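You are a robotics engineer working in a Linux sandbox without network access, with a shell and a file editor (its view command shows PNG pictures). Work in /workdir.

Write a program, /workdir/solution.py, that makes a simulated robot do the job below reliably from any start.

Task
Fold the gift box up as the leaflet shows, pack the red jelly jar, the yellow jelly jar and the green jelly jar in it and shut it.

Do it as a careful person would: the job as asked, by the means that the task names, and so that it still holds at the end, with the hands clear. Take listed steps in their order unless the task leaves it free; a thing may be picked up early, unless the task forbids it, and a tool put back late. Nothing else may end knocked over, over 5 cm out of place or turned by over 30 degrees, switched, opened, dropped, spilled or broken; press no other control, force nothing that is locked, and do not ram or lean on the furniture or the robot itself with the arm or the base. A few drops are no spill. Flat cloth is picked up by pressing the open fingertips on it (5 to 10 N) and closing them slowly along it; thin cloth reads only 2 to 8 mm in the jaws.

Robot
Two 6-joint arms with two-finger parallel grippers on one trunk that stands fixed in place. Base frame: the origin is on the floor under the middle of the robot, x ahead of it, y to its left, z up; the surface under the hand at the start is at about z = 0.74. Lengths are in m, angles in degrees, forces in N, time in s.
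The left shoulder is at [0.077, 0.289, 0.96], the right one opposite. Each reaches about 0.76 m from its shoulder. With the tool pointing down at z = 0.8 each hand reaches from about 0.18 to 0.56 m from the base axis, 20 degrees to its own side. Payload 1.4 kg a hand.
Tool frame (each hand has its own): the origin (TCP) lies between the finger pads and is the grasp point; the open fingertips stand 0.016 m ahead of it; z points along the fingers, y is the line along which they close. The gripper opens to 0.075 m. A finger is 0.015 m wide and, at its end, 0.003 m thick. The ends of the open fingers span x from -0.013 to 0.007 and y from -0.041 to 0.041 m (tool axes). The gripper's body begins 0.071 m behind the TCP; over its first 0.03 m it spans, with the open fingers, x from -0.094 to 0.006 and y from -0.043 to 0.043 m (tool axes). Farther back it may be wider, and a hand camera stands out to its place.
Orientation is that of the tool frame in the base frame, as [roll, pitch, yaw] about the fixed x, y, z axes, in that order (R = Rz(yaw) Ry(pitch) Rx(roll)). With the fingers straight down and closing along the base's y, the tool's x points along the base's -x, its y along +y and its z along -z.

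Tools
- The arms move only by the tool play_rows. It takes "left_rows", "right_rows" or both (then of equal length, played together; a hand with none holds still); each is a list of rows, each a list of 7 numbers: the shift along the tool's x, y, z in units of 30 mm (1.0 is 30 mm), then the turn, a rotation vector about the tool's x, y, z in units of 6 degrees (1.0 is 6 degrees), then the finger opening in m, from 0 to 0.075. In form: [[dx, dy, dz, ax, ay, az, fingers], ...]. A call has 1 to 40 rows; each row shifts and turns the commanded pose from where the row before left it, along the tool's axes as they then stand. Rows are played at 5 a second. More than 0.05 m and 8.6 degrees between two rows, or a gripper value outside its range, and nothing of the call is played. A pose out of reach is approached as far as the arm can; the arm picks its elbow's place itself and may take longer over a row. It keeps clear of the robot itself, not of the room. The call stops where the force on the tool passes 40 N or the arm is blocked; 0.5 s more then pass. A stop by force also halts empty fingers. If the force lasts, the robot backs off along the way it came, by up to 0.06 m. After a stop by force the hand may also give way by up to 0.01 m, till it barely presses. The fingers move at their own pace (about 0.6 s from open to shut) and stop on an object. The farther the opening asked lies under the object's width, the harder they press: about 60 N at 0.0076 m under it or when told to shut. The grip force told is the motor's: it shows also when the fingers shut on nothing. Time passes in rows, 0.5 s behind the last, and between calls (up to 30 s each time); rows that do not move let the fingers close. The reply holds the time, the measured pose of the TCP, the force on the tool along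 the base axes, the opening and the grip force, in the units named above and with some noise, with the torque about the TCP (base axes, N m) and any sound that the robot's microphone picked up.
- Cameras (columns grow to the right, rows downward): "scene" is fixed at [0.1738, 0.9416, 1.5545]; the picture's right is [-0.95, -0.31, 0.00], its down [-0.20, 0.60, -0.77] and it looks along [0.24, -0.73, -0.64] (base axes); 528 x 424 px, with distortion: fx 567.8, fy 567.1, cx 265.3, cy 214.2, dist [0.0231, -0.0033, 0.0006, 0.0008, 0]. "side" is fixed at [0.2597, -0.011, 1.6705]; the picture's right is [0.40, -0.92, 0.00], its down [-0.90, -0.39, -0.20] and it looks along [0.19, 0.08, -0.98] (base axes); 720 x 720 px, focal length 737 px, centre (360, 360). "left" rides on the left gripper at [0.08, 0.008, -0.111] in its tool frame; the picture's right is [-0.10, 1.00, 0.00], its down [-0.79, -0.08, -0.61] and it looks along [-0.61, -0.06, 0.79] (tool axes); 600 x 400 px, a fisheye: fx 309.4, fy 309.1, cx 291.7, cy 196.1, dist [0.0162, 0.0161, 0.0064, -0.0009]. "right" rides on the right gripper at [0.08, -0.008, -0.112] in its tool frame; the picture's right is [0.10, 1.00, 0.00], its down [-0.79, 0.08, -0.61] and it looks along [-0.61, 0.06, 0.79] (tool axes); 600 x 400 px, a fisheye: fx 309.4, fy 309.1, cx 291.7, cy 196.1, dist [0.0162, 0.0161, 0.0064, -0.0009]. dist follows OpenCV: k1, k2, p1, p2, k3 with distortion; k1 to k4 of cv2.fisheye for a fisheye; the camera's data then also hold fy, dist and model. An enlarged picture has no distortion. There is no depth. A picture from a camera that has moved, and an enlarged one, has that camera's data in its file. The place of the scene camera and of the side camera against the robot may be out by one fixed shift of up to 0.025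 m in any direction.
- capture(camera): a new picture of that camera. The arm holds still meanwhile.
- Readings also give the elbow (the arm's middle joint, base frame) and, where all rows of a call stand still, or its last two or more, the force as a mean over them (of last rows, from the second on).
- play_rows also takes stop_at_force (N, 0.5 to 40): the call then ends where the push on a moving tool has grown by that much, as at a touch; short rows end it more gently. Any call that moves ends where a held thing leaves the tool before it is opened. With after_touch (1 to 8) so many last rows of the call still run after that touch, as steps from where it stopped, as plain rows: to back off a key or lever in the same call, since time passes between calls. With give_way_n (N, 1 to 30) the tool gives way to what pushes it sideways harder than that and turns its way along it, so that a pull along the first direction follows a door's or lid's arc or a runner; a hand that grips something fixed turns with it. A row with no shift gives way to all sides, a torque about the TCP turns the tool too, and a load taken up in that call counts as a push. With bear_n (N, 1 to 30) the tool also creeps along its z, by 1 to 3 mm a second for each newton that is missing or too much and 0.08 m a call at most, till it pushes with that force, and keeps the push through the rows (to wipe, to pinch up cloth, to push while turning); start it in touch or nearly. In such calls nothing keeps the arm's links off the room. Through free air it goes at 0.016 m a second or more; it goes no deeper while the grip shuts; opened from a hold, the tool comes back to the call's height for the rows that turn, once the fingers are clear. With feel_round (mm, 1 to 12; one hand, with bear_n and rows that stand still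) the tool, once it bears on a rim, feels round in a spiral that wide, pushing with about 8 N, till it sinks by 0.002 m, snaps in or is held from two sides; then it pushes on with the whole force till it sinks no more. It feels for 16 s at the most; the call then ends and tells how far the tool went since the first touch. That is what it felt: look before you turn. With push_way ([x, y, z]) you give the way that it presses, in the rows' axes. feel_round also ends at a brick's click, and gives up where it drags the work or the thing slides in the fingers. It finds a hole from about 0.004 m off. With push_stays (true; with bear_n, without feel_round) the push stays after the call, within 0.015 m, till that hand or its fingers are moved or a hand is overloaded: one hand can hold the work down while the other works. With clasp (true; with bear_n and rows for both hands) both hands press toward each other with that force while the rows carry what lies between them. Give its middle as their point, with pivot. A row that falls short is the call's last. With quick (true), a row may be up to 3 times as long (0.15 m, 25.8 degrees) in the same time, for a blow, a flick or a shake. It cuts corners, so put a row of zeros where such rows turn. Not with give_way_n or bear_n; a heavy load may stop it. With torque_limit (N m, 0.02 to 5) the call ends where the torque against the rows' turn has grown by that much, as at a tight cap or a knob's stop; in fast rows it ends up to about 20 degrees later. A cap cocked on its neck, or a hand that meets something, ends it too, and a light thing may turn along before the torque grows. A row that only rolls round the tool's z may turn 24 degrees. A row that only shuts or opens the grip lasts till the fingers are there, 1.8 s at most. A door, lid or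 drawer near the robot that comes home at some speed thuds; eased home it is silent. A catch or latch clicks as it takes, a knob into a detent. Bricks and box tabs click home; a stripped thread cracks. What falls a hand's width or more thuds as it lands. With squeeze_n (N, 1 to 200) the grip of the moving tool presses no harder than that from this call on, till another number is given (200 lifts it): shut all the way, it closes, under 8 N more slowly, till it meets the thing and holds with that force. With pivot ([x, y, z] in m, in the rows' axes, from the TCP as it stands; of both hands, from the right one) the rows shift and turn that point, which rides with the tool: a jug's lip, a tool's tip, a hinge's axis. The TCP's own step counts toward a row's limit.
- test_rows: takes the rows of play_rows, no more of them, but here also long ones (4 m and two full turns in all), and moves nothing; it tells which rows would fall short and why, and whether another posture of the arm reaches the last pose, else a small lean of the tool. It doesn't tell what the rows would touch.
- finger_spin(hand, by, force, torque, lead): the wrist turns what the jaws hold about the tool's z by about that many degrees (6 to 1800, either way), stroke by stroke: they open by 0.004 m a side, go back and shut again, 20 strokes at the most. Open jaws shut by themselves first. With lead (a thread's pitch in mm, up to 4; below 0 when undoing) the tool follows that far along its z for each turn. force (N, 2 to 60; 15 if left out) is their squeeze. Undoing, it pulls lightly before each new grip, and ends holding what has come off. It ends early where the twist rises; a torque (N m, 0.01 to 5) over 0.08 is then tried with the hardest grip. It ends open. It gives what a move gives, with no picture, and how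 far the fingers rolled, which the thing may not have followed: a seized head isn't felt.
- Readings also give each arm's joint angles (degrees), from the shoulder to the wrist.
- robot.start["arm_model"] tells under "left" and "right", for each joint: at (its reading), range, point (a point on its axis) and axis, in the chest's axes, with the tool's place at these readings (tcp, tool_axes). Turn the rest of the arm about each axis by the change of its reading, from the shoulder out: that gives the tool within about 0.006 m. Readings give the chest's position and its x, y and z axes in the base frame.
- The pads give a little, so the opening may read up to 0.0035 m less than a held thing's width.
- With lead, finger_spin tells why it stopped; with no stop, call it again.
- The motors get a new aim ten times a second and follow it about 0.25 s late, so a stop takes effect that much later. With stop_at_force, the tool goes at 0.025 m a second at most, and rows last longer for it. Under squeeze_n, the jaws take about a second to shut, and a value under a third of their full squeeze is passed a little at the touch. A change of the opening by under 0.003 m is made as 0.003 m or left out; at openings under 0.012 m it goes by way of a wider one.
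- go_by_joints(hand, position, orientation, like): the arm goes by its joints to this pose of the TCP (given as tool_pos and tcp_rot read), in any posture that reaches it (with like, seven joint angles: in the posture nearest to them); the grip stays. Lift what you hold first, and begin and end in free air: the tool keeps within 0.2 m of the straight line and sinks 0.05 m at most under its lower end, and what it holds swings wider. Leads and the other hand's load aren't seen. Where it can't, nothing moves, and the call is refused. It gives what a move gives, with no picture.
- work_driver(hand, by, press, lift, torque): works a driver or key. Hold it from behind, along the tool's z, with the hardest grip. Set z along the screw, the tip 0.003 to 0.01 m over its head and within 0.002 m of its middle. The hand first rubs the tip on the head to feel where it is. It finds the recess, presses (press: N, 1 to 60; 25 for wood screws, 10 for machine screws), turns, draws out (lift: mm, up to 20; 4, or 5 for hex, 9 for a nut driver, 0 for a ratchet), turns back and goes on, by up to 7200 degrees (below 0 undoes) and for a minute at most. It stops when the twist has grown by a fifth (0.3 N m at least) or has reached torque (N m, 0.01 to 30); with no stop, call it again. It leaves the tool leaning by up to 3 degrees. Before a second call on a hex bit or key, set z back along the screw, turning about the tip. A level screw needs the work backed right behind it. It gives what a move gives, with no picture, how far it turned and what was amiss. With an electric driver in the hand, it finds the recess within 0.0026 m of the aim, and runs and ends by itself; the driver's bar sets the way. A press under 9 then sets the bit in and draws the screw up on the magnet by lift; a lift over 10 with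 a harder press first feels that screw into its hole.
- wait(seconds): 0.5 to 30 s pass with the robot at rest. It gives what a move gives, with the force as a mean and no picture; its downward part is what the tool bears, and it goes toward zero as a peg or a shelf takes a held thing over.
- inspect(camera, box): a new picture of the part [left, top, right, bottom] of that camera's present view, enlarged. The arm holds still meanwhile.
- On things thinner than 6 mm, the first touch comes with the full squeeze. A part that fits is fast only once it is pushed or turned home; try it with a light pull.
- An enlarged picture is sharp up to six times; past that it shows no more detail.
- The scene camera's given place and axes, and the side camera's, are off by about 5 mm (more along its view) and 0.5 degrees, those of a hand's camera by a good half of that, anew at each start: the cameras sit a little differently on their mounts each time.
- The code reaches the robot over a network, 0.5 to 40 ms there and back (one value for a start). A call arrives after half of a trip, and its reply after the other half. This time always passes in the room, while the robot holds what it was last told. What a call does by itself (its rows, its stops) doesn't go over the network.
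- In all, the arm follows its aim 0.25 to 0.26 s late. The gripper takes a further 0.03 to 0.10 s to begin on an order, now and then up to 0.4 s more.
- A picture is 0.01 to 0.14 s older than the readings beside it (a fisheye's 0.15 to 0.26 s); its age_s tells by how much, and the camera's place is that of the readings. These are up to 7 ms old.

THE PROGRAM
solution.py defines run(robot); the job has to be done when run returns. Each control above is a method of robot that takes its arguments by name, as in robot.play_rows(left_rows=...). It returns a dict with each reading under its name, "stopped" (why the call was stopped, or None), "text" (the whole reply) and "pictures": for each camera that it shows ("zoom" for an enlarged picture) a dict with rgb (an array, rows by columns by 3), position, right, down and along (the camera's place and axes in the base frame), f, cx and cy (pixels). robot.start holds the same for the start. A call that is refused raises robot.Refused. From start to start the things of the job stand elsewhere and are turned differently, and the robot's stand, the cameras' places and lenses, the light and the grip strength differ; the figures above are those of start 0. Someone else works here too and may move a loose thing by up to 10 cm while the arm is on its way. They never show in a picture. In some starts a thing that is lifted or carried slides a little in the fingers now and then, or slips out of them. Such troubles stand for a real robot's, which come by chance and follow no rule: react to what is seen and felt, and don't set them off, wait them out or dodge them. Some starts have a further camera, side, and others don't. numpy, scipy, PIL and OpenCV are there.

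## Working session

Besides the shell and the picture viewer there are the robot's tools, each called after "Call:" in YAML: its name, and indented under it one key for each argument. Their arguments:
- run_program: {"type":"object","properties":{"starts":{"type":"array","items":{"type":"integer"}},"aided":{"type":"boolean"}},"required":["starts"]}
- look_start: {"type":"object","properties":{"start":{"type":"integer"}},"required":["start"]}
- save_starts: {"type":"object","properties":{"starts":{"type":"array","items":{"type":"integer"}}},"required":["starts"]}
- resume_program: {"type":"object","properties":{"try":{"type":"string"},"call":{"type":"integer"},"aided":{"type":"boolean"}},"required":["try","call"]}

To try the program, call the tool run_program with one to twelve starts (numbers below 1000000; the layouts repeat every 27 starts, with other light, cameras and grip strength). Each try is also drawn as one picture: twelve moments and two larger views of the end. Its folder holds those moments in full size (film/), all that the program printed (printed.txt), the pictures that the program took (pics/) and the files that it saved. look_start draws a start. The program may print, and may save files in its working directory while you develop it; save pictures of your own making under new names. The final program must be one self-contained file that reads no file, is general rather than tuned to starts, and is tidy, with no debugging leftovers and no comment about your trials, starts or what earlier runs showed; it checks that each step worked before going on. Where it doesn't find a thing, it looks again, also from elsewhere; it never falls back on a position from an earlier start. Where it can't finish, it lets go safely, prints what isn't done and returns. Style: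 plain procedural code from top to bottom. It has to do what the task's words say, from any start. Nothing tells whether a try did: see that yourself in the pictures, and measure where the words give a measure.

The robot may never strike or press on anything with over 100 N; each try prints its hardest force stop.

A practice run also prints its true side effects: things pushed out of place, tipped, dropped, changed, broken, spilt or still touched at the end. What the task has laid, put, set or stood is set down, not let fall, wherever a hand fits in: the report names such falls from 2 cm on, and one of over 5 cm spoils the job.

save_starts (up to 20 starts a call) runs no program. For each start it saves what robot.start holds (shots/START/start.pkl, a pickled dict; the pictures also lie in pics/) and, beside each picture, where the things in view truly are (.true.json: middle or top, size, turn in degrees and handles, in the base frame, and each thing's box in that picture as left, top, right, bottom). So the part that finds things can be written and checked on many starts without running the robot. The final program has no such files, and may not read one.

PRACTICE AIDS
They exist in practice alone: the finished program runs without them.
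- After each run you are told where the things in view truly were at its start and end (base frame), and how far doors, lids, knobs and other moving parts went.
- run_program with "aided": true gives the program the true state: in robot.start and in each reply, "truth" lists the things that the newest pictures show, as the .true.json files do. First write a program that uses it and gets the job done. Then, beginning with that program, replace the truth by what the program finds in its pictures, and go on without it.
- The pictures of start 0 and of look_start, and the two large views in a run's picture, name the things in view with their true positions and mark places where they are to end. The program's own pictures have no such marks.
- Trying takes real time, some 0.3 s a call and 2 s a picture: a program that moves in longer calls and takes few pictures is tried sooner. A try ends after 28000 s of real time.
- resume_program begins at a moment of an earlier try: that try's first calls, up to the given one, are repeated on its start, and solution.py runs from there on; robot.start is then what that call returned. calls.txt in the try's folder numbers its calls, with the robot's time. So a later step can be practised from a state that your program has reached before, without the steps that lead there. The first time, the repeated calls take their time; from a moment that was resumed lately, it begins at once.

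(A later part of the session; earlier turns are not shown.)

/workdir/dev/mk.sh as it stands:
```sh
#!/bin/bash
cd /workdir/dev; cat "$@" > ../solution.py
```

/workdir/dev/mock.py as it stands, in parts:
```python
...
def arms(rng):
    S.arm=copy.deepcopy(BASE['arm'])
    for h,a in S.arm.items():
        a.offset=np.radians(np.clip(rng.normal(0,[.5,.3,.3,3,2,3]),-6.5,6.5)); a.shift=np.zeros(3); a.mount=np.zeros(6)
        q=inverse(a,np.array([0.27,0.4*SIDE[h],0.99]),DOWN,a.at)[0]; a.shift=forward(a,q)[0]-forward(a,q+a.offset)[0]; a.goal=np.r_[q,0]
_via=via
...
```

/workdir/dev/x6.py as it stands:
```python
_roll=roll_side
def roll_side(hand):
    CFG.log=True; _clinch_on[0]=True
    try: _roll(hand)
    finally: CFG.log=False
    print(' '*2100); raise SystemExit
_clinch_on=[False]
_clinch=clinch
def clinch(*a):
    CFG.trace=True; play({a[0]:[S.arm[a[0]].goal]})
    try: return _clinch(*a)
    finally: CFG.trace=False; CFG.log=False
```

```bash
cd /workdir && cat src/k_slide.py src/l_walls.py src/n_jars.py
```

```text
# ---------------------------------------------------------------- sliding the flat blank over the table
HUB = (0, 45)
TURNING_PLACE = np.array([0.42, 0.085])


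def drag_axes(hand, track):
    """Tool axes with which a hand reaches the whole track, its fingertips trailing if they can."""
    back = track[0] - track[-1]
    outward = track.mean(0) - S.arm[hand].point[0]
    for way, tilt in ((back, 8), (outward, 0), (outward, 8), (outward, 15), (outward, 25)):
        R = lean(bearing(way), tilt)
        if all(reaches(hand, p, R) for p in (track[0], track[0] + 0.02 * UP, track[-1], track[-1] - back * 0.1)):
            return R


def drag(tracks):
    """Press closed fingertips on the card and lead them along their tracks."""
    axes = {h: drag_axes(h, t) for h, t in tracks.items()}
    if any(R is None for R in axes.values()):
        raise Trouble("the blank lies out of reach")
    points = {h: corner(axes[h], -UP) for h in tracks}
    hover({h: (t[0], axes[h], points[h]) for h, t in tracks.items()})
    press, ways, ends, pulls = -10 * UP, {}, {}, {}
    for h, t in tracks.items():
        t = t + land(h, t[0], axes[h], points[h]) - t[0]
        heading = np.gradient(t, axis=0)
        heading /= np.linalg.norm(heading, axis=1)[:, None] + 0.0003
        ways[h] = [aim(h, p, axes[h], 0, press + 5.5 * d, points[h]) for p, d in zip(t, heading)]
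        ends[h], pulls[h] = t[-1], press + 5.5 * heading[-1]
    play(ways, step=0.012)
    extra = {h: np.zeros(3) for h in tracks}
    for _ in range(3):
        lag = {h: (ends[h] - where(h, points[h])[0]) * [1, 1, 0] for h in tracks}
        if max(np.linalg.norm(v) for v in lag.values()) < 0.002:
            break
        extra = {h: np.clip(extra[h] + lag[h], -0.015, 0.015) for h in tracks}
        play({h: [via(h, ends[h] + extra[h], axes[h], 0, pulls[h], points[h])] for h in tracks}, step=0.008)
    ends = {h: where(h, points[h])[0] for h in tracks}
    play({h: [via(h, p, axes[h], 0, press, points[h]), via(h, p + 0.006 * UP, axes[h], point=points[h])]
          for h, p in ends.items()}, step=0.012)
    play({h: [via(h, p + 0.07 * UP, axes[h])] for h, p in ends.items()})


def off_place():
    return np.r_[TURNING_PLACE - on_box(*HUB)[:2], 0]


def shift_blank():
    """One hand draws the blank toward the turning place."""
    start = on_box(0, 0, CARD)
    shift = off_place()
    end = start + shift
    end[0] = max(end[0], min(start[0], TURNING_PLACE[0] - 0.03))
    hand = "left" if start[1] + end[1] > 0 else "right"
    drag({hand: np.linspace(start, end, 8)})
    S.centre = S.centre + (end - start)[:2]
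    look(shift=0.05, swing=25)


def off_blank(place):
    """How far a place lies outside the flat blank."""
    spot = tuple(map(float, in_box(place)[:2]))
    return -max(cv2.pointPolygonTest(np.float32(panel[3]), spot, True) for panel in PANELS.values()) / 1000


def on_card(place):
    return all(off_blank(place + 0.014 * way) < 0.003 for way in CIRCLE[::6])


def turn_blank():
    """Both hands, far apart, turn the blank about its hub till the lid lies to the left."""
    hub, swing = on_box(*HUB, CARD), np.clip(wrap(-S.yaw) * 1.15, -46, 46)
    way = turn(UP, -swing / 2)[:, 1]
    radius = next((r for r in (0.135, 0.125, 0.11) if on_card(hub + r * way) and on_card(hub - r * way)), 0.095)
    steps = np.linspace(0, swing, 4 + int(abs(swing) / 8))
    drag({h: np.array([hub + SIDE[h] * radius * turn(UP, a) @ way for a in steps]) for h in HANDS})
    S.yaw += swing / 1.15
    S.centre = hub[:2] - (box_axes() @ [*HUB, 0])[:2] / 1000
    look(shift=0.04, swing=25)


def blank_near():
    return np.linalg.norm(off_place()) < 0.025


def blank_turned():
    return abs(wrap(S.yaw)) < 5


def blank_placed(within=0.013):
    return np.linalg.norm(off_place()) < within and blank_turned()

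# ---------------------------------------------------------------- the front and back walls
FOLDING_PLACE = np.array([0.422, 0.035])
PACKING_PLACE = np.array([0.395, 0.035])


def crimp(hand, panel, x, crease, edge):
    """Start a flap that lies flat: one fingertip presses behind its crease, the other takes its edge and rolls it up."""
    outward, width = box_axes()[:, 1] * np.sign(crease), abs(edge - crease) / 1000
    axis = np.cross(outward, UP)
    flat = lean(0, 0, wrap(2 * bearing(axis)) / 2)
    inner, R = finger(flat, WIDE + 0.002, outward), turn(axis, -np.degrees(CARD / 1000 / WIDE)) @ flat
    place = on_box(x, crease, CARD) - 0.011 * outward
    hover({hand: (place, R, inner)}, WIDE)
    place = land(hand, place, R, inner)
    play({hand: [aim(hand, place + R @ (TIP - inner), R, WIDE, -14 * UP)]}, step=0.004)
    grip(hand, width + 0.005, hold=5, squeeze_n=30)
    inner = finger(flat, opening(hand) + 0.002, outward)
    place = where(hand, inner)[0]
    play({hand: [aim(hand, place, R, width + 0.005, -21 * UP, inner)]}, step=0.004, hold=1)
    play({hand: [aim(hand, place, turn(axis, a) @ flat, width - 0.003, -21 * UP, inner) for a in np.linspace(0, 35, 8)]},
         hold=5, squeeze_n=10)
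    R = turn(axis, 35) @ flat
    play({hand: [via(hand, place + 0.003 * UP, R, width + 0.014, point=inner)]}, step=0.008, hold=3)
    play({hand: [via(hand, place + 0.07 * UP, R, width + 0.014, point=inner)]}, step=0.02)
    look(shift=0.015, folds={panel: (15, 0, 40)})


def hold_down(hand, x, y, R):
    """Press the base on the table with the closed fingertips."""
    point, place = corner(R, -UP), on_box(x, y, CARD)
    hover({hand: (place, R, point)})
    place = land(hand, place, R, point)
    play({hand: [aim(hand, place, R, 0, -16 * UP, point)]}, step=0.008)
    return place, R, point


def lift_off(hand, held, height):
    place, R, point = held
    play({hand: [aim(hand, place + h * UP, R, point=point) for h in (0, height)]}, step=0.012)


def pushing(hand, R, panel, x, y, angles, newtons=0.0, along=0.0):
    """Waypoint at which the closed fingertips push on the outer face of a panel, and along it toward its crease."""
    place, Q = on_panel(panel, [x, y, -CARD / 2], angles)
    toward_crease = Q @ np.cross([*PANELS[panel][2], 0], UP)
    return aim(hand, place, R, 0, newtons * Q[:, 2] + along * toward_crease, corner(R, Q[:, 2]))


def sweep(hand, R, wall, x, stations, newtons, along=0.0, **options):
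    """Push a wall through stations (angle, distance from its crease); newtons is the push 50 mm from the crease."""
    way = np.sign(PANELS[wall][1][1])
    play({hand: [pushing(hand, R, wall, x, way * (51 + r), {wall: a}, newtons * 50 / r, along)
                 for a, r in stations]}, **options)


def get_under(hand, R, x, y):
    """Slide the fingertips over the table under a raised edge."""
    point, outward = corner(R, -UP), np.sign(y)
    hover({hand: (on_box(x, y + 12 * outward), R, point)})
    play({hand: [aim(hand, on_box(x, y + d * outward), R, point=point) for d in (12, -12)]}, step=0.008)


def overbend(hand, R, wall, x):
    """Press a wall far over and keep it there a while, so that it stands upright once it has sprung back."""
    top = 146 if S.angle[wall] < 55 else 152
    sweep(hand, R, wall, x, [(140, 46)], 2.5, 4, step=0.008)
    sweep(hand, R, wall, x, [(top, 45)], top - 141, 4, step=0.008, hold=50)
    sweep(hand, R, wall, x, [(140, 39), (130, 36), (120, 33)], 2, 3, step=0.01)
    sweep(hand, R, wall, x, [(105, 30), (90, 28), (70, 28)], 0.5, 1, step=0.012)
    withdraw(hand, 0.1)


def raise_back():
    held = hold_down("right", 44, -35, box_axes() @ lean(77, 43, -6))
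    R, x, start = box_axes() @ lean(-90, 52), 5, S.angle["back"] - 8
    if start < 6:
        get_under("left", R, x, 260)
    else:
        sweep("left", R, "back", x, [(start, 250), (start, 194)], 0)
    sweep("left", R, "back", x, [(a, 194) for a in (6, *range(15, 130, 10)) if a > start], 2.5, step=0.025)
    sweep("left", R, "back", x, [(115, 194), (105, 194), (95, 192), (90, 170), (87, 130), (85, 90), (83, 55)], 1)
    sweep("left", R, "back", x, [(a, 53) for a in range(85, 125, 10)], 2.5, step=0.012)
    sweep("left", R, "back", x, [(127, 50), (131, 48)], 2.5, 4, step=0.01)
    lift_off("right", held, 0.004)
    withdraw("right", 0.13, -0.1 * box_axes()[:, 1])
    overbend("left", R, "back", x)
    look(shift=0.05, swing=16, folds={"back": (86, 0, 110), "lid": (0, -20, 20), "tuck": (15, 0, 35),
                                      "back ear+": (0, -36, 12), "back ear-": (0, -36, 12)})


def raise_front():
    round_lid = [via("left", on_box(-155, 130, 230), DOWN), via("left", on_box(-155, -35, 220), lean(0, 10)),
                 via("left", on_box(-50, -15, 95), lean(35, 20, -3))]
    play({"left": round_lid})
    held = hold_down("left", 45, 18, box_axes() @ lean(45, 20, -3))
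    R, x = box_axes() @ lean(75, 52, -3), -60
    get_under("right", R, x, -107)
    sweep("right", R, "front", x, [(a, 50) for a in range(25, 135, 10)], 2.5, step=0.012)
    overbend("right", R, "front", x)
    park("right")
    lift_off("left", held, 0.07)
    play({"left": round_lid[::-1]})
    look(shift=0.03, swing=10, folds={"front": (86, 0, 110), "back": (S.angle["back"], 65, 100),
                                      "front ear+": (-6, -48, 12), "front ear-": (-6, -48, 12)})


def stance(hand, toward, tilt, spin):
    """Tool axes relative to the box, given for the left hand and mirrored for the right."""
    if hand == "right":
        toward, spin = 180 - toward, 180 - spin
    return box_axes() @ lean(toward, tilt, spin)


def hold_front(hand):
    """Grip the front wall near the hand's own end, which draws the box to the grip; gives its place and axes on the box."""
    R = stance(hand, 0, 38, 0)
    place = on_panel("front", [END[hand] * 58, -89, 0])[0]
    play({hand: [aloft(hand, place, R, 0.04)]}, step=0.04)
    hover({hand: (place + 0.03 * UP, R, TIP)}, 0.04, 0.05)
    move(hand, place, step=0.015)
    grip(hand, 0, hold=5, squeeze_n=50)
    if not 0.0005 < opening(hand) < 0.004:
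        raise Trouble("the %s hand missed the front wall" % hand)
    _, y, z = in_box(where(hand)[0])
    S.centre = on_box(0, y + 51 + z / np.tan(np.radians(S.angle["front"] + 1)))[:2]
    return in_box(place), box_axes().T @ R


def release_front(hand):
    grip(hand, 0.035)
    move(hand, goal_pose(hand)[0] + 0.05 * UP)
    withdraw(hand, 0.08)


def box_at(place):
    return np.linalg.norm(S.centre - place) < 0.012 and abs(wrap(S.yaw + 90)) < 4


def place_box(place):
    """Take the box by its front wall and stand it on a place, lid away from the robot."""
    spot, axes = hold_front("left")
    start, yaw, swing = S.centre, S.yaw, wrap(-90 - S.yaw)
    way = []
    for t in np.linspace(0, 1, 2 + int(abs(swing) / 12)):
        bow = [0, 0.035 * np.sin(np.pi * t) * abs(swing) / 90]
        S.centre, S.yaw = start + (place - start) * t + bow, yaw + swing * t
        way.append(aim("left", on_box(*spot) + 0.003 * UP, box_axes() @ axes))
    play({"left": way + [aim("left", on_box(*spot), box_axes() @ axes, push=-2 * UP)]}, step=0.02)
    release_front("left")
    look(shift=0.02, swing=10, folds=nearby("front", "back"))

# ---------------------------------------------------------------- handling the jars
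JAR_GAP = 0.064
PACKING_LEAN = 30
LEANS = (30, 20, 38, 45, 52, 56, 60, 64)
STORE = [np.array([x, y, STANDING]) for x, y in ((0.515, -0.185), (0.592, -0.118), (0.58, -0.185))]


def other_jars(colour):
    return [place for c, place in S.jars.items() if c != colour]


def obstacles(colour):
    """The middles of the other jars, and places that fill the box once its walls stand."""
    filling = [on_box(x, y) for x in range(-72, 73, 24) for y in (-32, 32)] if S.angle["front"] > 45 else []
    return other_jars(colour) + filling


def jar_point(R):
    """Tool point of a held jar's middle; leaning far, the hand grips higher to keep its camera off the table."""
    tilt = np.degrees(np.arccos(-R[2, 2]))
    return -np.interp(tilt, [56, 64], [0.01, 0.021]) * R[2] + [0, 0, np.interp(tilt, [50, 64], [0, 0.008])]


def at_jar(hand, middle, R, height=0.0, gap=0.0):
    return via(hand, middle + height * UP, R, gap, point=jar_point(R))


def jar_axes(hand, colour, middle, tilt, gap=JAR_GAP):
    """Tool axes with a given lean that reach a jar's place and keep fingers and camera off other things, or None."""
    best, radial = (-np.inf, None), bearing(middle - S.arm[hand].point[0])
    for off in (0, 15, -15, 30, -30, 45, -45, 60, -60, 80, -80):
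        R, room = lean(radial + off, tilt, radial + off), 0.01
        lens = middle + R @ (LENS - jar_point(R))
        for other in obstacles(colour):
            ahead, aside, _ = np.abs((other - middle) @ turn(UP, radial + off))
            room = min(room, np.hypot(max(ahead - 0.02, 0), aside - gap / 2 - 0.003) - JAR - 0.006)
            if lens[2] < TABLE + 0.075 and apart(lens, other) < 0.055:
                room = -np.inf
        if room > best[0] + 0.001 and reaches(hand, middle, R, jar_point(R)):
            best = room, R
    return best[1]


def holds_jar(hand):
    return 0.034 < opening(hand) < 0.047


def hover_over_jar(hand, colour, tilt):
    """Take a last look at a jar from just above; gives the axes to grasp it with, or None if it isn't there."""
    guess, R = S.jars[colour], jar_axes(hand, colour, S.jars[colour], tilt)
    play({hand: [at_jar(hand, guess - 0.04 * R[:, 2], R, height, JAR_GAP) for height in (0.1, -0.058 * R[2, 2])]},
         step=0.04, hold=SETTLE, squeeze_n=200)
    learn_sag(hand)
    seen = spot_jar(wrist_view(hand), colour, guess, 0.04)
    if seen is None:
        find_jar(colour, guess)
        return None
    S.jars[colour] = seen
    return R if apart(seen, guess) < 0.008 else None


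def take_jar(hand, colour, R):
    middle = S.jars[colour]
    play({hand: [at_jar(hand, middle, R, height, JAR_GAP) for height in (0.045, 0.02, 0)]}, step=0.015)
    if where(hand, jar_point(R))[0][2] > middle[2] + 0.008:
        raise Trouble("the fingers did not get down round the %s jar" % colour)
    grip(hand, 0, hold=6, squeeze_n=40)
    if not holds_jar(hand):
        raise Trouble("the %s hand missed the %s jar" % (hand, colour))
    S.carried = hand, colour, R
    play({hand: [at_jar(hand, middle, R, height) for height in (0.03, 0.06)]}, step=0.02)


def set_jar_down(hand, colour, middle, R):
    """Lower the held jar on to a place, let go and rise clear of it."""
    play({hand: [at_jar(hand, middle, R, 0.024)]}, step=0.02, hold=SETTLE)
    if not holds_jar(hand):
        raise Trouble("the %s jar slipped out of the hand" % colour)
    learn_sag(hand)
    play({hand: [at_jar(hand, middle, R, -0.001)]}, step=0.008, hold=1)
    gap = opening(hand) + 0.008
    grip(hand, gap)
    S.carried, S.jars[colour] = None, middle
    play({hand: [at_jar(hand, middle, R, height, gap) for height in (0.035, 0.07)]}, step=0.02)


def at_hand(colour, place):
    return jar_axes("right", colour, place, PACKING_LEAN) is not None


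def in_the_way(colour):
    place = S.jars[colour]
    stored = min(apart(place, spot) for spot in STORE)
    return stored > 0.012 and (stored < 0.058 or place[0] < 0.505 or apart(place, TURNING_PLACE) < 0.268
                               or not at_hand(colour, place))


def free_places(hand, colour):
    """Where a hand may stand a jar, the nearest first: in the store, or within reach of the right hand."""
    places = STORE if hand == "right" else np.array([0.5, 0, STANDING]) + grid(0.1, 0.15, 0.025)
    for place in sorted(places, key=lambda p: apart(p, S.jars[colour])):
        if (off_blank(place) > 0.03 or hand == "left" and on_card(place)) and at_hand(colour, place) \
                and min(apart(place, other) for other in obstacles(colour)) > 0.052:
            yield place


def moves_for(colour):
    """The ways (lean, hand, place) to stand a jar out of the way; the left hand takes only what the right cannot."""
    hand = "right" if apart(S.jars[colour], S.arm["right"].point[0]) < 0.69 or S.jars[colour][1] < 0.05 else "left"
    for tilt in LEANS:
        if jar_axes(hand, colour, S.jars[colour], tilt) is not None:
            yield from ((tilt, hand, place) for place in free_places(hand, colour)
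                        if jar_axes(hand, colour, place, tilt, 0.05) is not None)


def next_move():
    """The jar to move next, with lean, hand and place; far jars go first, as the others would be in their way."""
    moves = [(c, *move) for c in filter(in_the_way, COLOURS) for move in islice(moves_for(c), 1)]
    return min(moves, key=lambda move: (-max(move[1], 40), apart(S.jars[move[0]], move[3])), default=None)


def store_jar():
    """Stand one jar where it is clear of the folding."""
    colour, tilt, hand, place = next_move()
    R = hover_over_jar(hand, colour, tilt)
    if R is not None:
        take_jar(hand, colour, R)
        R = jar_axes(hand, colour, place, tilt, 0.05)
        play({hand: [at_jar(hand, place, R, 0.06)]})
        set_jar_down(hand, colour, place, R)
    if hand == "left":
        park(hand)


def packed(colour):
    x, y, _ = in_box(S.jars[colour])
    return abs(x) < 80 and abs(y) < 42


def free_slot(colour):
    """The leftmost place in the box that has room for a jar, or else the roomiest."""
    slots = [on_box(x, -2, CARD + 21) for x in range(-48, 57, 2)]
    return max(slots, key=lambda slot: min(0.046, *(apart(slot, other) for other in other_jars(colour))))


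def pack_jar(colour):
    """Carry a jar in over the box's right end, stand it there and see that it stands."""
    R, gate = stance("right", 0, PACKING_LEAN, 0), on_box(210, -25, 100)
    play({"right": [at_jar("right", gate, R, 0.04, JAR_GAP)]}, step=0.04)
    if not at_hand(colour, S.jars[colour]):
        raise Trouble("the %s jar stands out of reach" % colour)
    axes = hover_over_jar("right", colour, PACKING_LEAN)
    if axes is None:
        return
    slot = free_slot(colour)
    x = in_box(slot)[0]
    take_jar("right", colour, axes)
    play({"right": [at_jar("right", p, R) for p in (gate, on_box(x + 60, -20, 100), on_box(x, -6, 95))]})
    set_jar_down("right", colour, slot, R)
    play({"right": [at_jar("right", on_box(x + 30, -15, 110), R, 0, JAR_GAP)]}, hold=SETTLE)
    seen = spot_jar(wrist_view("right"), colour, slot, 0.03)
    play({"right": [at_jar("right", gate, R, 0.01, JAR_GAP)]})
    if seen is None:
        find_jar(colour, slot)
```

```bash
cd /workdir && cat src/o_lid.py src/w_main.py src/h_seejar.py; cat mk.sh final.sh brief.sh
```

```text
# ---------------------------------------------------------------- the lid
def tuck_grip(hand, angles=None):
    """Place and axes at which a hand holds the tuck by its faces, from its own end."""
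    e, slant = END[hand], np.radians(28)
    place, Q = on_panel("tuck", [e * 55, 235, 0], angles)
    z, x = Q @ [-e * np.cos(slant), -np.sin(slant), 0], Q @ [e * np.sin(slant), -np.cos(slant), 0]
    return place, np.stack([x, np.cross(z, x), z], 1)


def hold_tuck(hand):
    place, R = tuck_grip(hand)
    play({hand: [via(hand, place - d * R[:, 2], R, 0.04) for d in (0.1, 0.045)]}, hold=SETTLE)
    learn_sag(hand)
    play({hand: [via(hand, place - d * R[:, 2], R, 0.04) for d in (0.02, 0)]}, step=0.015)
    grip(hand, 0, hold=5, squeeze_n=40)
    if not 0.0005 < opening(hand) < 0.004:
        raise Trouble("the %s hand missed the tuck" % hand)


def release_tuck(hand):
    grip(hand, 0.035)
    withdraw(hand, 0.1)


def fold_wing(hand):
    wing = "wing" + MARK[hand]
    hold_tuck(OTHER[hand])
    fold_flap(hand, wing, 118, WING_WAY, 168, 1.8, 20)
    release_tuck(OTHER[hand])
    look(shift=0.015, folds={wing: (96, -20, 120), **nearby("lid", "tuck")})


def bend_tuck():
    hold_tuck("right")
    lid, tuck = S.angle["lid"], S.angle["tuck"]

    def at(lid, tuck):
        return via("right", *tuck_grip("right", {"lid": lid, "tuck": tuck}))

    play({"right": [at(lid + (-15 - lid) * t, tuck + (92 - tuck) * t) for t in np.linspace(0, 1, 8)[1:]]},
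         step=0.02, hold=3)
    play({"right": [at(-15, a) for a in (75, 60, 45)]}, step=0.02)
    release_tuck("right")
    look(shift=0.015, folds={"tuck": (42, 0, 70), "lid": (-12, -35, 15)})


def fork(tilt, gap, facing):
    """Axes of the right hand astride the lid's top crease, and the lower corner of one fingertip."""
    R = turn(box_axes()[:, 0], tilt) @ stance("right", 0, 28, 0)
    return R, finger(R, gap + 0.001, facing * box_axes()[:, 1]) + corner(R, -UP) * [1, 0, 0]


def on_tuck(lid, tuck, tilt, gap, newtons=0.0, off=(0, 0, 0)):
    """Waypoint at which the near finger bears on the tuck and pushes it toward the lid's hinge."""
    (R, point), angles = fork(tilt, gap, 1), {"lid": lid, "tuck": tuck}
    place = on_panel("tuck", [40, np.interp(lid, [0, 15], [249.5, 245]), -CARD / 2], angles)[0] + box_axes() @ off
    return via("right", place, R, gap, -newtons * on_panel("lid", TCP, angles)[1][:, 1], point)


def on_lid(lid, tilt, gap, newtons):
    """Waypoint at which the far finger bears on the lid."""
    R, point = fork(tilt, gap, -1)
    place, Q = on_panel("lid", [40, 172, -CARD / 2], {"lid": lid})
    return aim("right", place, R, gap, newtons * Q[:, 2], point)


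def shut_lid():
    """Push the tuck down, pinch it under the lid, guide it in behind the front wall and press the lid home."""
    lid, tuck = S.angle["lid"], S.angle["tuck"]
    play({"right": [on_tuck(lid, tuck, 10, 0.07, 0, off)
                    for off in ((0.1, 0.02, 0.05), (0, 0.02, 0.04), (0, 0.012, 0.008))]}, hold=SETTLE, squeeze_n=200)
    learn_sag("right")
    stations = [(8, 56, 5, 0.07, 1), (12, 66, 2, 0.07, 1.5), (15, 78, -1, 0.07, 2), (17, 90, -4, 0.065, 2.5),
                (19, 102, -7, 0.06, 3), (21, 112, -9, 0.055, 3.5), (22, 114, -10, 0.046, 3)]
    way = [on_tuck(lid, tuck, 10, 0.07), on_tuck(lid + 10, tuck + 5, 8, 0.07, 0.5)]
    play({"right": way + [on_tuck(*s) for s in stations if sum(s[:2]) > lid + tuck + 20]}, step=0.006)
    play({"right": [on_tuck(22, 114, -10, 0.036, 2)]}, step=0.004, hold=4, squeeze_n=8)
    play({"right": [on_tuck(a, 114, a - 32, 0.036) for a in (32, 42, 52, 58, 64)]}, step=0.008, hold=2)
    play({"right": [on_lid(66, 26, 0.04, 1), on_lid(68, 18, 0.046, 2), on_lid(70, 8, 0.056, 2)]}, step=0.005, squeeze_n=200)
    play({"right": [on_lid(a, 0, 0.065, 3) for a in (72, 78, 84, 90)] + [on_lid(90, 0, 0.065, 8)]},
         step=0.006, hold=30)
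    move("right", goal_pose("right")[0] + 0.07 * UP)
    look(shift=0.015, folds={"lid": (90, 0, 93), "tuck": (90, 30, 100)})


def lid_shut():
    return S.angle["lid"] > 85

# ---------------------------------------------------------------- the job
EAR_IN = 77
LIFTED = 9


def let_go():
    """Put back a jar that is still held, open both hands and draw them clear."""
    if S.carried and holds_jar(S.carried[0]):
        hand, colour, R = S.carried
        here = np.r_[where(hand, jar_point(R))[0][:2], STANDING]
        play({hand: [at_jar(hand, place, R, 0.08) for place in (here, S.jars[colour])]})
        set_jar_down(hand, colour, S.jars[colour], R)
    for hand in HANDS:
        if where(hand)[0][2] < TABLE + 0.22:
            play({hand: [np.r_[read_joints(hand), S.arm[hand].goal[6]]]})
            grip(hand, max(opening(hand) + 0.012, 0.035), squeeze_n=200)
            withdraw(hand, 0.05)
            play({hand: [aloft(hand)]})


def come_clear():
    """Get both hands back to their parking places, whatever has happened."""
    for _ in range(4):
        try:
            let_go()
            return park(*HANDS)
        except Trouble as trouble:
            print("Drawing back once more, as %s." % trouble)


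def take_stock(creases):
    """After a mishap: see anew where the box and a jar that has slipped are, and how the creases at work stand."""
    come_clear()
    locked = [name + MARK[h] for h in HANDS if side_done(h) for name in ("front ear", "back ear", "outer", "top", "inner")]
    folds = {name: (a, a - 30, max(a, min(a + 30, 100))) for name, a in S.angle.items() if abs(a) > 10 and name not in locked}
    look(0.06, 20, folds | {name: (S.angle[name], -30, 114) for name in creases})
    if S.carried:
        colour, S.carried = S.carried[1], None
        find_jar(colour, S.jars[colour])
        park(*HANDS)


def until(done, step, what, creases=(), tries=4):
    """Do a step that works on some creases, again if need be, till its result is seen."""
    for _ in range(tries):
        if done():
            return
        try:
            step()
        except Trouble as trouble:
            print("Trying again, as %s." % trouble)
            take_stock(creases)
    if not done():
        raise Trouble(what)


def clear_jars():
    until(lambda: next_move() is None, store_jar, "the jars could not be moved aside", tries=16)


def arrange():
    """One step toward the flat blank's lying in front of the robot, lid to the left, with no jar in its way."""
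    (turn_blank if blank_near() and not blank_turned() else shift_blank)()
    for colour in filter(in_the_way, COLOURS):
        find_jar(colour, S.jars[colour])
    clear_jars()


def lay_out():
    for colour in COLOURS:
        find_jar(colour)
    park("right")
    for hand in HANDS:
        feel_table(hand)
    clear_jars()
    look(0.03)
    until(blank_placed, arrange, "the flat box could not be laid out", tries=18)


def prepare_walls():
    """One step toward the blank's lying in its place with room for a fingertip under the tuck and the front wall."""
    if not blank_placed(0.018):
        arrange()
    elif S.angle["tuck"] < LIFTED:
        crimp("left", "tuck", -20, 208.7, 260.2)
    else:
        crimp("left", "front", -48, -51, -108.3)


def raise_walls():
    angle = S.angle
    until(lambda: angle["back"] > 20 or blank_placed(0.018) and min(angle["tuck"], angle["front"]) >= LIFTED, prepare_walls,
          "the walls could not be lifted off the table", ["tuck", "front"], 16)
    until(lambda: angle["back"] > 76, raise_back, "the back wall does not stand", ["back"])
    until(lambda: angle["front"] > 74, raise_front, "the front wall does not stand", ["front"])


def bring_box(place):
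    until(lambda: box_at(place), lambda: place_box(place), "the box could not be put straight")


def close_sides():
    for hand in HANDS[::-1]:
        bring_box(FOLDING_PLACE)
        until(lambda: ears_in(hand), lambda: fold_ears(hand), "the %s ears are not folded in" % hand,
              [name + MARK[hand] for name in ("front ear", "back ear")])
    until(lambda: S.angle["back"] > 80, straighten_back, "the back wall does not stand")
    for hand in HANDS:
        bring_box(FOLDING_PLACE)
        until(lambda: side_done(hand), lambda: roll_side(hand), "the %s side wall is not locked" % hand,
              [name + MARK[hand] for name in ("outer", "top", "inner")])


def pack():
    until(lambda: S.angle["lid"] < -10, lean_lid_back, "the lid is in the way", ["lid"])
    bring_box(PACKING_PLACE)
    for colour in COLOURS:
        until(lambda: packed(colour), lambda: pack_jar(colour), "the %s jar is not packed" % colour, tries=8)
    look()


def shut():
    for hand in HANDS[::-1]:
        wing = "wing" + MARK[hand]
        until(lambda: S.angle[wing] > 88, lambda: fold_wing(hand), "the %s wing is not folded" % hand, [wing])
    until(lambda: S.angle["tuck"] > 30, bend_tuck, "the tuck is not folded", ["tuck"])
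    until(lid_shut, shut_lid, "the lid is not shut", ["lid", "tuck"])


def run(robot):
    wake(robot)
    try:
        get_bearings()
        lay_out()
        raise_walls()
        close_sides()
        pack()
        shut()
        print("The box is folded, packed and shut.")
    except Trouble as trouble:
        print("Not done: %s." % trouble)
    come_clear()

# ---------------------------------------------------------------- seeing the jars
JAR = 0.02
STANDING = TABLE + JAR + 0.0015
CIRCLE = np.stack([np.cos(np.arange(36) * np.pi / 18), np.sin(np.arange(36) * np.pi / 18), np.zeros(36)], 1)
SWEEP = [np.array([x, y, TABLE]) for x, y in
         ((0.5, -0.17), (0.33, -0.17), (0.65, -0.08), (0.58, -0.3), (0.45, 0.03), (0.58, 0.2), (0.38, 0.3))]


def tinted(view, colour):
    """The view with a channel that shows one jar's colour, by how far it lies from the colours of table and card."""
    warm, pale = view["warm"], view["pale"]
    tint = {"red": 0.33 * (warm - 0.1 - np.maximum(1.3 * pale, 0.6 * pale)), "green": -0.42 * (warm + 0.05),
            "yellow": 0.55 * (pale - 0.1 - 1.3 * np.maximum(warm, -2 * warm))}[colour]
    return {**view, "jar": np.clip(tint, 0, 0.2)}


def jar_outline(view, middle):
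    """Points of a standing jar's outline in a view, their tangents and their inner sides."""
    eye = view["position"] - middle
    facing = CIRCLE @ eye > JAR
    points, tangents = [], []
    for end in (1, -1):
        rim = facing != (end * eye[2] > JAR)
        points += list(JAR * (CIRCLE[rim] + end * UP))
        tangents += list(np.cross(UP, CIRCLE[rim]))
    for i in np.flatnonzero(facing != np.roll(facing, 1)):
        points += [JAR * (CIRCLE[i] + h * UP) for h in np.linspace(-0.85, 0.85, 7)]
        tangents += [UP] * 7
    points, tangents = middle + np.array(points), np.array(tangents)
    pixels, normals, _ = across(view, points, tangents)
    return points, tangents, np.sign(((project(view, middle)[0] - pixels) * normals).sum(1))


def fit_jar(view, middle):
    """Refine the place of a jar's middle; gives it and the share of the outline that is seen."""
    def edges_at(x):
        points, tangents, sides = jar_outline(view, middle + x)
        return [(view, lambda y: points + y - x, tangents, sides)]

    x, _, share = snap(edges_at, np.array([0.01, 0.01, 0.004]), "jar", reach=14, play_px=1.0)
    return middle + x, share


def spot_jar(view, colour, around, half):
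    """Where the middle of a jar stands within half of a place, or None."""
    view, places = tinted(view, colour), np.array([*around[:2], STANDING]) + grid(half, half, 0.005)
    probes = np.vstack([0.013 * CIRCLE[::9] + 0.015 * UP, 0.008 * CIRCLE[::12] - 0.008 * UP, 0.05 * CIRCLE[::6]])
    pixels, depth = project(view, places[:, None] + probes)
    tint = read(cv2.blur(view["jar"], (3, 3)), pixels) * in_picture(view, pixels, depth)
    score = tint[:, :7].mean(1) - tint[:, 7:].mean(1)
    if score.max() < 0.045:
        return None
    middle, share = fit_jar(view, places[score.argmax()])
    return middle if share > 0.2 else None


def look_at(hand, place, distance=0.33):
    """A view of a place on the table from one hand's camera."""
    shoulder = S.arm[hand].point[0] * [1, 1, 0] + place * UP
    toward, far = bearing(place - shoulder), np.clip(apart(place, shoulder), 0.33, 0.75)
    target, tilt = shoulder + far * turn(UP, toward)[:, 0], np.interp(far, [0.3, 0.45, 0.75], [0, 18, 33])
    play({hand: [aloft(hand), viewpoint(hand, target, toward, tilt, distance, WIDE)]}, step=0.04, hold=SETTLE)
    return wrist_view(hand)


def find_jar(colour, guess=None):
    """Look for a jar where it is thought to be, then all over the table, till it is seen from close by."""
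    for place in ([] if guess is None else [guess]) + SWEEP:
        for _ in range(3):
            hand = "right" if place[1] < 0.15 else "left"
            aimed, place = place, spot_jar(look_at(hand, place), colour, place, 0.25)
            if hand == "left":
                park(hand)
            if place is None:
                break
            if apart(place, aimed) < 0.04:
                S.jars[colour] = place
                return
    raise Trouble("the %s jar was not found" % colour)
#!/bin/bash
# mk.sh [python lines] : dev build
cd /workdir; cat src/[a-w]_*.py dev/harness.py > solution.py; for l in "$@"; do echo "$l" >> solution.py; done; python3 -m py_compile solution.py
#!/bin/bash
cd /workdir; cat src/[a-w]_*.py > solution.py; python3 -m py_compile solution.py; wc -l solution.py
#!/bin/bash
# brief.sh [run] : only the noteworthy lines
cd /workdir; ./last.sh $1 | python3 -c "
import sys,re
for l in sys.stdin:
    l=l.rstrip()
    if l=='click': continue
    m=re.match(r'#(\d+) (\w+) (.*?)\| ?c \[(.*?)\] (\S+).*?err \[(.*?)\] (\S+)(.*)sh (\S+)(.*)',l)
    if m:
        e=max(abs(float(v)) for v in m[6].split()); bad=[x for x in m[8].split() if abs(int(re.search(r'[+-]\d+$',x)[0]))>6 and not re.match('(top|inner|..E)',x)]
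        print(m[2],m[3].strip(),'[%s %.0f]'%(m[4].strip(),float(m[5])),*(['ERR',m[6],m[7]] if e>3 or abs(float(m[7]))>1 else []),*bad,*(['sh'+m[9]] if float(m[9])<0.88 else []),*m[10].split()[-1:],end='; ')
    else: print('\n'+l[:230])
" | cat -s | grep -v '^$'
```

```bash
cd /workdir && sed -i 's/a.goal=np.r_\[q,0\]$/a.goal=np.r_[q,0]; a.sure=True/' dev/mock.py && python3 dev/c8.py 2>&1 | tail -40; ./mk.sh "$(cat dev/x6.py)"
```

```text
                           ('wing*', 'lid', 'front') jar table room elbow ymin
lroll_side:88/hover:263    [ 106  150  141  394   77   34  116 -141]
lroll_side:88/hover:264    [ 121  149  141  393   22   34  116 -141]
lroll_side:89              [ 112  123  115  367   19   34  116 -141]
lroll_side:90              [ 114  125  110  370   25   35  123 -150]
lroll_side:91              [  22   46   58  283   47   35  123 -149]
lroll_side:92              [  28   28    4  241   56   45  124 -172]
le:93/clinch:102/grip:240  [  28   28    4  243   56   46  128 -170]
le:93/clinch:103/grip:240  [  28   28    4  243   56   46  128 -170]
lroll_side:93/clinch:105   [  44   45    0  247   48   45  128 -202]
lroll_side:93/clinch:108   [  74   74    7  273   24   33  141 -216]
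le:93/clinch:109/grip:240  [  74   74    0  273   24   33  141 -216]
l/clinch:110/withdraw:235  [  98   98   11  297   56   26  145 -262]
lroll_side:94              [ 84 105  88 369 186  30 110 -86]
                           ('wing*', 'lid', 'front') jar table room elbow ymin
rroll_side:88/hover:263    [ 106  150  141   70   77   38  124 -141]
rroll_side:88/hover:264    [ 121  149  141   57   22   38  125 -141]
rroll_side:89              [ 112  123  115   45   19   38  124 -141]
rroll_side:90              [ 114  125  110   54   25   39  129 -150]
rroll_side:91              [  22   46   58   58   47   40  125 -148]
rroll_side:92              [  28   28    4  105   56   48  111 -171]
re:93/clinch:102/grip:240  [  28   28    4  125   56   58  115 -170]
re:93/clinch:103/grip:240  [  28   28    4  125   56   58  115 -170]
rroll_side:93/clinch:105   [  42   43    0  108   46   57  116 -199]
rroll_side:93/clinch:108   [  69   69    8  121   22   45  129 -212]
re:93/clinch:109/grip:240  [  69   69    0  121   22   45  129 -212]
r/clinch:110/withdraw:235  [  94   94    7  156   55   39  132 -258]
rroll_side:94              [ 84 105  88 148 186  41 110 -86]
```

Call:
resume_program:
  try: "100_start10"
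  call: 385
  aided: true

```text
start 10: the program ran to its end; ended at 759 s after 34 calls; force stops 0; side effects: none; picture: runs/102_start10/film.png
truly, at the start (base frame, m): gift box middle [0.501, 0.097, 0.741], turned -130.0 degrees; red jelly jar middle [0.408, -0.158, 0.761], turned -5.0 degrees; gift box inside top [0.504, 0.094, 0.742], turned -130.0 degrees; yellow jelly jar middle [0.517, -0.159, 0.761], turned -148.0 degrees; green jelly jar middle [0.659, -0.159, 0.761], turned -140.0 degrees; gift box right front ear middle [0.369, 0.062, 0.741], turned to -0.0 degrees (shut 90.0, open 0.0); gift box front wall middle [0.44, 0.148, 0.741], turned to -0.0 degrees (shut 90.0, open 0.0); gift box right outer wall middle [0.423, 0.005, 0.741], turned to 0.0 degrees (shut 90.0, open 0.0); gift box right wall top middle [0.403, -0.019, 0.741], turned to -0.0 degrees (shut 90.0, open 0.0); gift box right inner wall middle [0.383, -0.043, 0.741], turned to -0.0 degrees (shut 90.0, open 0.0); gift box left front ear middle [0.512, 0.232, 0.741], turned to -0.0 degrees (shut 90.0, open 0.0); gift box right back ear middle [0.489, -0.039, 0.741], turned to -0.0 degrees (shut 90.0, open 0.0); gift box back wall middle [0.562, 0.045, 0.741], turned to 0.0 degrees (shut 90.0, open 0.0); gift box left outer wall middle [0.578, 0.188, 0.741], turned to 0.0 degrees (shut 90.0, open 0.0); gift box left wall top middle [0.598, 0.212, 0.741], turned to -0.0 degrees (shut 90.0, open 0.0); gift box left inner wall middle [0.618, 0.236, 0.741], turned to -0.0 degrees (shut 90.0, open 0.0)
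truly, at the end (base frame, m): gift box middle [0.422, 0.043, 0.741], turned -89.0 degrees; red jelly jar middle [0.594, -0.114, 0.761], turned -23.0 degrees; gift box inside top [0.426, 0.043, 0.742], turned -89.0 degrees; yellow jelly jar middle [0.515, -0.183, 0.761], turned -151.0 degrees; green jelly jar middle [0.578, -0.179, 0.761], turned -170.0 degrees; gift box left lid wing middle [0.473, 0.148, 0.85], turned to 1.3 degrees (shut 90.0, open 0.0); gift box left wall top middle [0.42, 0.132, 0.799], turned to 95.0 degrees (shut 90.0, open 0.0); gift box left front ear middle [0.391, 0.131, 0.769], turned to 89.4 degrees (shut 90.0, open 0.0); gift box left outer wall middle [0.42, 0.134, 0.77], turned to 89.5 degrees (shut 90.0, open 0.0); gift box left inner wall middle [0.42, 0.129, 0.77], turned to 84.3 degrees (shut 90.0, open 0.0); gift box right inner wall middle [0.427, -0.139, 0.742], turned to 0.5 degrees (shut 90.0, open 0.0); gift box left back ear middle [0.45, 0.132, 0.769], turned to 89.4 degrees (shut 90.0, open 0.0); gift box right wall top middle [0.426, -0.108, 0.741], turned to 0.7 degrees (shut 90.0, open 0.0); gift box tuck flap middle [0.473, 0.044, 0.924], turned to 10.8 degrees (shut 90.0, open 0.0); gift box right lid wing middle [0.477, -0.059, 0.85], turned to 5.1 degrees (shut 90.0, open 0.0); gift box right front ear middle [0.395, -0.049, 0.769], turned to 82.8 degrees (shut 90.0, open 0.0)
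truly, parts that move: gift box right front ear turns from 90 (shut) to 0 (open) degrees: -0 at the start, -0 to 82.9 on the way, 82.8 at the end; gift box front wall turns from 90 (shut) to 0 (open) degrees: -0 at the start, -0 to 90.6 on the way, 89.5 at the end; gift box right outer wall turns from 90 (shut) to 0 (open) degrees: 0 at the start, 0 to 3.3 on the way, 0.4 at the end; gift box right wall top turns from 90 (shut) to 0 (open) degrees: -0 at the start, -0 to 0.7 on the way, 0.7 at the end; gift box right inner wall turns from 90 (shut) to 0 (open) degrees: -0 at the start, -0 to 0.5 on the way, 0.5 at the end; gift box left front ear turns from 90 (shut) to 0 (open) degrees: -0 at the start, -0 to 89.6 on the way, 89.4 at the end; gift box right back ear turns from 90 (shut) to 0 (open) degrees: -0 at the start, -0 to 85 on the way, 84.9 at the end; gift box back wall turns from 90 (shut) to 0 (open) degrees: 0 at the start, 0 to 87.9 on the way, 87.9 at the end
l [-83.   8.  13.] lag[2. 6. 3.] F[-1.  1.  0.] o30.2
      clinch:1969/clinch:1377  | c [423.  41.] -88.8 l F[-1.  1.  0.] o30.2
      410 withdraw:300 l [-85. -45.  76.] lag[-1. -2.  0.] F[ 1. -1. -0.] o30.2
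      clinch:1378/withdraw:300  | c [422.  41.] -88.8 l F[ 1. -1. -0.] o30.2
#27 roll_side  | c [423.  41.] -88.7 |  | err [-0.3  1.9] -0.3 wing+-5 top--7 inner-+4 sh 0.92 
      @419 t759
```

```bash
cd /workdir && cut -c1-200 runs/102_start10/printed.txt | head -60
```

```text
resumed 100_start10_385 704.3_263.9_399.7_995.4_273.5_-396.1_989.9 704.3_263.9_399.8_995.3_273.5_-396.3_989.8
      386 hold_front:1236 r [ 56. -47. 242.] lag[-2.  4.  2.] F[ 0.  0. -0.] o40.1
      387 hover:328 r [ 56. -50. 119.] lag[-2.  1. -0.] F[0. 1. 1.] o40.1
      388 hover:329 r [ 57. -51.  73.] lag[-1.  0. -1.] F[-0. -0.  1.] o40.1
      389 hold_front:1238 r [ 58. -51.  40.] lag[-0.  0.  1.] F[0. 0. 1.] o40.1
      390 hold_front:1239 r [ 58. -51.  39.] lag[-0. -0. -0.] F[ 0. -0.  2.] o1.7
      391 roll_side:1355 r [ 64. -48.  43.] lag[ 3.  2. -0.] F[ 2.  1. -0.] o1.7
      392 hover:328 l [-226.    0.   67.] lag[-1. -1.  2.] F[0. 1. 0.] o0.0
      393 hover:329 l [-226.    1.   12.] lag[-0. -0.  2.] F[-0.  1.  1.] o0.0
      394 roll_side:1357 l [-199.    4.    7.] lag[-1.  3.  0.] F[ 1.  2. -0.] o0.0
      395 roll_side:1358 l [-198.   -5.   13.] lag[-2.  3. -1.] F[1. 1. 0.] o0.0 r [ 60. -50.  41.] lag[-1.  2.  5.] F[ 1. -3.  3.] o1.7
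      396 roll_side:1359 l [-94.   2.  99.] lag[-1.  1.  0.] F[ 2.  0. -1.] o0.0
      397 roll_side:1360 l [-80.   2.  17.] lag[16.  9.  6.] F[-2. -4.  3.] o20.4
      398 clinch:1968 l [-81.   2.  17.] lag[16.  9.  5.] F[-2. -3.  4.] o20.4
      roll_side:1361/clinch:1968 bkE-=89 outer-=89 top-=99 inner-=65 | c [421.  42.] -88.4 l F[-2. -3.  4.] o20.4
      400 clinch:1370 l [-86.   2.  16.] lag[10.  9.  5.] F[ 0. -2.  5.] o5.8
      clinch:1969/clinch:1370 top-=78 inner-=102 | c [421.  43.] -88.5 l F[ 0. -2.  5.] o5.8
      402 clinch:1371 l [-86.   2.  16.] lag[11.  9.  5.] F[ 0. -2.  5.] o6.2
      clinch:1969/clinch:1371  | c [421.  43.] -88.5 l F[ 0. -2.  5.] o6.2
   ! 404 s:1764/roll_side:1962/roll_side:1361/clinch:1969/clinch:1373 ['heard: click']
      404 clinch:1373 l [-85.   2.  10.] lag[18. 42. 21.] F[ 1. -0. 15.] o6.5
      clinch:1969/clinch:1373 top-=96 inner-=84 | c [421.  43.] -88.5 l F[ 1. -0. 15.] o6.5
      406 clinch:1376 l [-85.   4.  11.] lag[-1.  2.  1.] F[-1. -1. -1.] o6.2
      clinch:1969/clinch:1376  | c [423.  42.] -88.8 l F[-1. -1. -1.] o6.2
      408 clinch:1377 l [-83.   8.  13.] lag[2. 6. 3.] F[-1.  1.  0.] o30.2
      clinch:1969/clinch:1377  | c [423.  41.] -88.8 l F[-1.  1.  0.] o30.2
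      410 withdraw:300 l [-85. -45.  76.] lag[-1. -2.  0.] F[ 1. -1. -0.] o30.2
      clinch:1378/withdraw:300  | c [422.  41.] -88.8 l F[ 1. -1. -0.] o30.2
#27 roll_side  | c [423.  41.] -88.7 |  | err [-0.3  1.9] -0.3 wing+-5 top--7 inner-+4 sh 0.92 
      @419 t759
                                                                                                                                                                                                        
```

Call:
resume_program:
  try: "100_start10"
  call: 412
  aided: true

```text
start 10: the program ran to its end; ended at 877 s after 66 calls; force stops 1, the hardest at 44 N; side effects: none; picture: runs/103_start10/film.png
truly, at the start (base frame, m): gift box middle [0.501, 0.097, 0.741], turned -130.0 degrees; red jelly jar middle [0.408, -0.158, 0.761], turned -5.0 degrees; gift box inside top [0.504, 0.094, 0.742], turned -130.0 degrees; yellow jelly jar middle [0.517, -0.159, 0.761], turned -148.0 degrees; green jelly jar middle [0.659, -0.159, 0.761], turned -140.0 degrees; gift box right front ear middle [0.369, 0.062, 0.741], turned to -0.0 degrees (shut 90.0, open 0.0); gift box front wall middle [0.44, 0.148, 0.741], turned to -0.0 degrees (shut 90.0, open 0.0); gift box right outer wall middle [0.423, 0.005, 0.741], turned to 0.0 degrees (shut 90.0, open 0.0); gift box right wall top middle [0.403, -0.019, 0.741], turned to -0.0 degrees (shut 90.0, open 0.0); gift box right inner wall middle [0.383, -0.043, 0.741], turned to -0.0 degrees (shut 90.0, open 0.0); gift box left front ear middle [0.512, 0.232, 0.741], turned to -0.0 degrees (shut 90.0, open 0.0); gift box right back ear middle [0.489, -0.039, 0.741], turned to -0.0 degrees (shut 90.0, open 0.0); gift box back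 wall middle [0.562, 0.045, 0.741], turned to 0.0 degrees (shut 90.0, open 0.0); gift box left outer wall middle [0.578, 0.188, 0.741], turned to 0.0 degrees (shut 90.0, open 0.0); gift box left wall top middle [0.598, 0.212, 0.741], turned to -0.0 degrees (shut 90.0, open 0.0); gift box left inner wall middle [0.618, 0.236, 0.741], turned to -0.0 degrees (shut 90.0, open 0.0)
truly, at the end (base frame, m): gift box middle [0.473, 0.04, 0.741], turned -92.0 degrees; red jelly jar middle [0.594, -0.114, 0.761], turned -23.0 degrees; gift box inside top [0.477, 0.04, 0.742], turned -92.0 degrees; yellow jelly jar middle [0.535, -0.194, 0.761], turned -157.0 degrees; green jelly jar middle [0.578, -0.179, 0.761], turned -170.0 degrees; gift box left wall top middle [0.477, 0.168, 0.789], turned to 21.9 degrees (shut 90.0, open 0.0); gift box left inner wall middle [0.476, 0.143, 0.805], turned to 77.1 degrees (shut 90.0, open 0.0); gift box left front ear middle [0.446, 0.13, 0.769], turned to 88.5 degrees (shut 90.0, open 0.0); gift box left lid wing middle [0.535, 0.142, 0.85], turned to -1.2 degrees (shut 90.0, open 0.0); gift box left outer wall middle [0.477, 0.149, 0.764], turned to 51.9 degrees (shut 90.0, open 0.0); gift box right inner wall middle [0.468, -0.142, 0.743], turned to 0.4 degrees (shut 90.0, open 0.0); gift box left back ear middle [0.507, 0.129, 0.77], turned to 86.5 degrees (shut 90.0, open 0.0); gift box right wall top middle [0.469, -0.111, 0.742], turned to 0.7 degrees (shut 90.0, open 0.0); gift box right lid wing middle [0.527, -0.065, 0.85], turned to 5.1 degrees (shut 90.0, open 0.0); gift box front wall middle [0.421, 0.042, 0.77], turned to 87.1 degrees (shut 90.0, open 0.0); gift box right front ear middle [0.44, -0.05, 0.769], turned to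 82.8 degrees (shut 90.0, open 0.0)
truly, parts that move: gift box right front ear turns from 90 (shut) to 0 (open) degrees: -0 at the start, -0 to 82.9 on the way, 82.8 at the end; gift box front wall turns from 90 (shut) to 0 (open) degrees: -0 at the start, -0 to 90.7 on the way, 87.1 at the end; gift box right outer wall turns from 90 (shut) to 0 (open) degrees: 0 at the start, -0.7 to 3.3 on the way, 0.6 at the end; gift box right wall top turns from 90 (shut) to 0 (open) degrees: -0 at the start, -0 to 0.7 on the way, 0.7 at the end; gift box right inner wall turns from 90 (shut) to 0 (open) degrees: -0 at the start, -0 to 0.5 on the way, 0.4 at the end; gift box left front ear turns from 90 (shut) to 0 (open) degrees: -0 at the start, -0 to 98.5 on the way, 88.5 at the end; gift box right back ear turns from 90 (shut) to 0 (open) degrees: -0 at the start, -0 to 85 on the way, 84.6 at the end; gift box back wall turns from 90 (shut) to 0 (open) degrees: 0 at the start, 0 to 91.8 on the way, 86.4 at the end
linch:1969/clinch:1377 top-=54 inner-=114 | c [478.  38.] -92.2 l F[-0. -1. -1.] o30.0
      467 withdraw:300 l [-95. -54.  68.] lag[-5. -5. -3.] F[ 1.  0. -0.] o30.0
      clinch:1378/withdraw:300 bk=87 bkE-=87 outer-=52 top-=22 inner-=77 | c [473.  40.] -91.4 l F[ 1.  0. -0.] o30.0
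#29 roll_side  | c [474.  38.] -92.0 |  | err [-0.1  0.9] -0.1 wing+-5 top-+26 inner--25 sh 0.98 
      @478 t877
```

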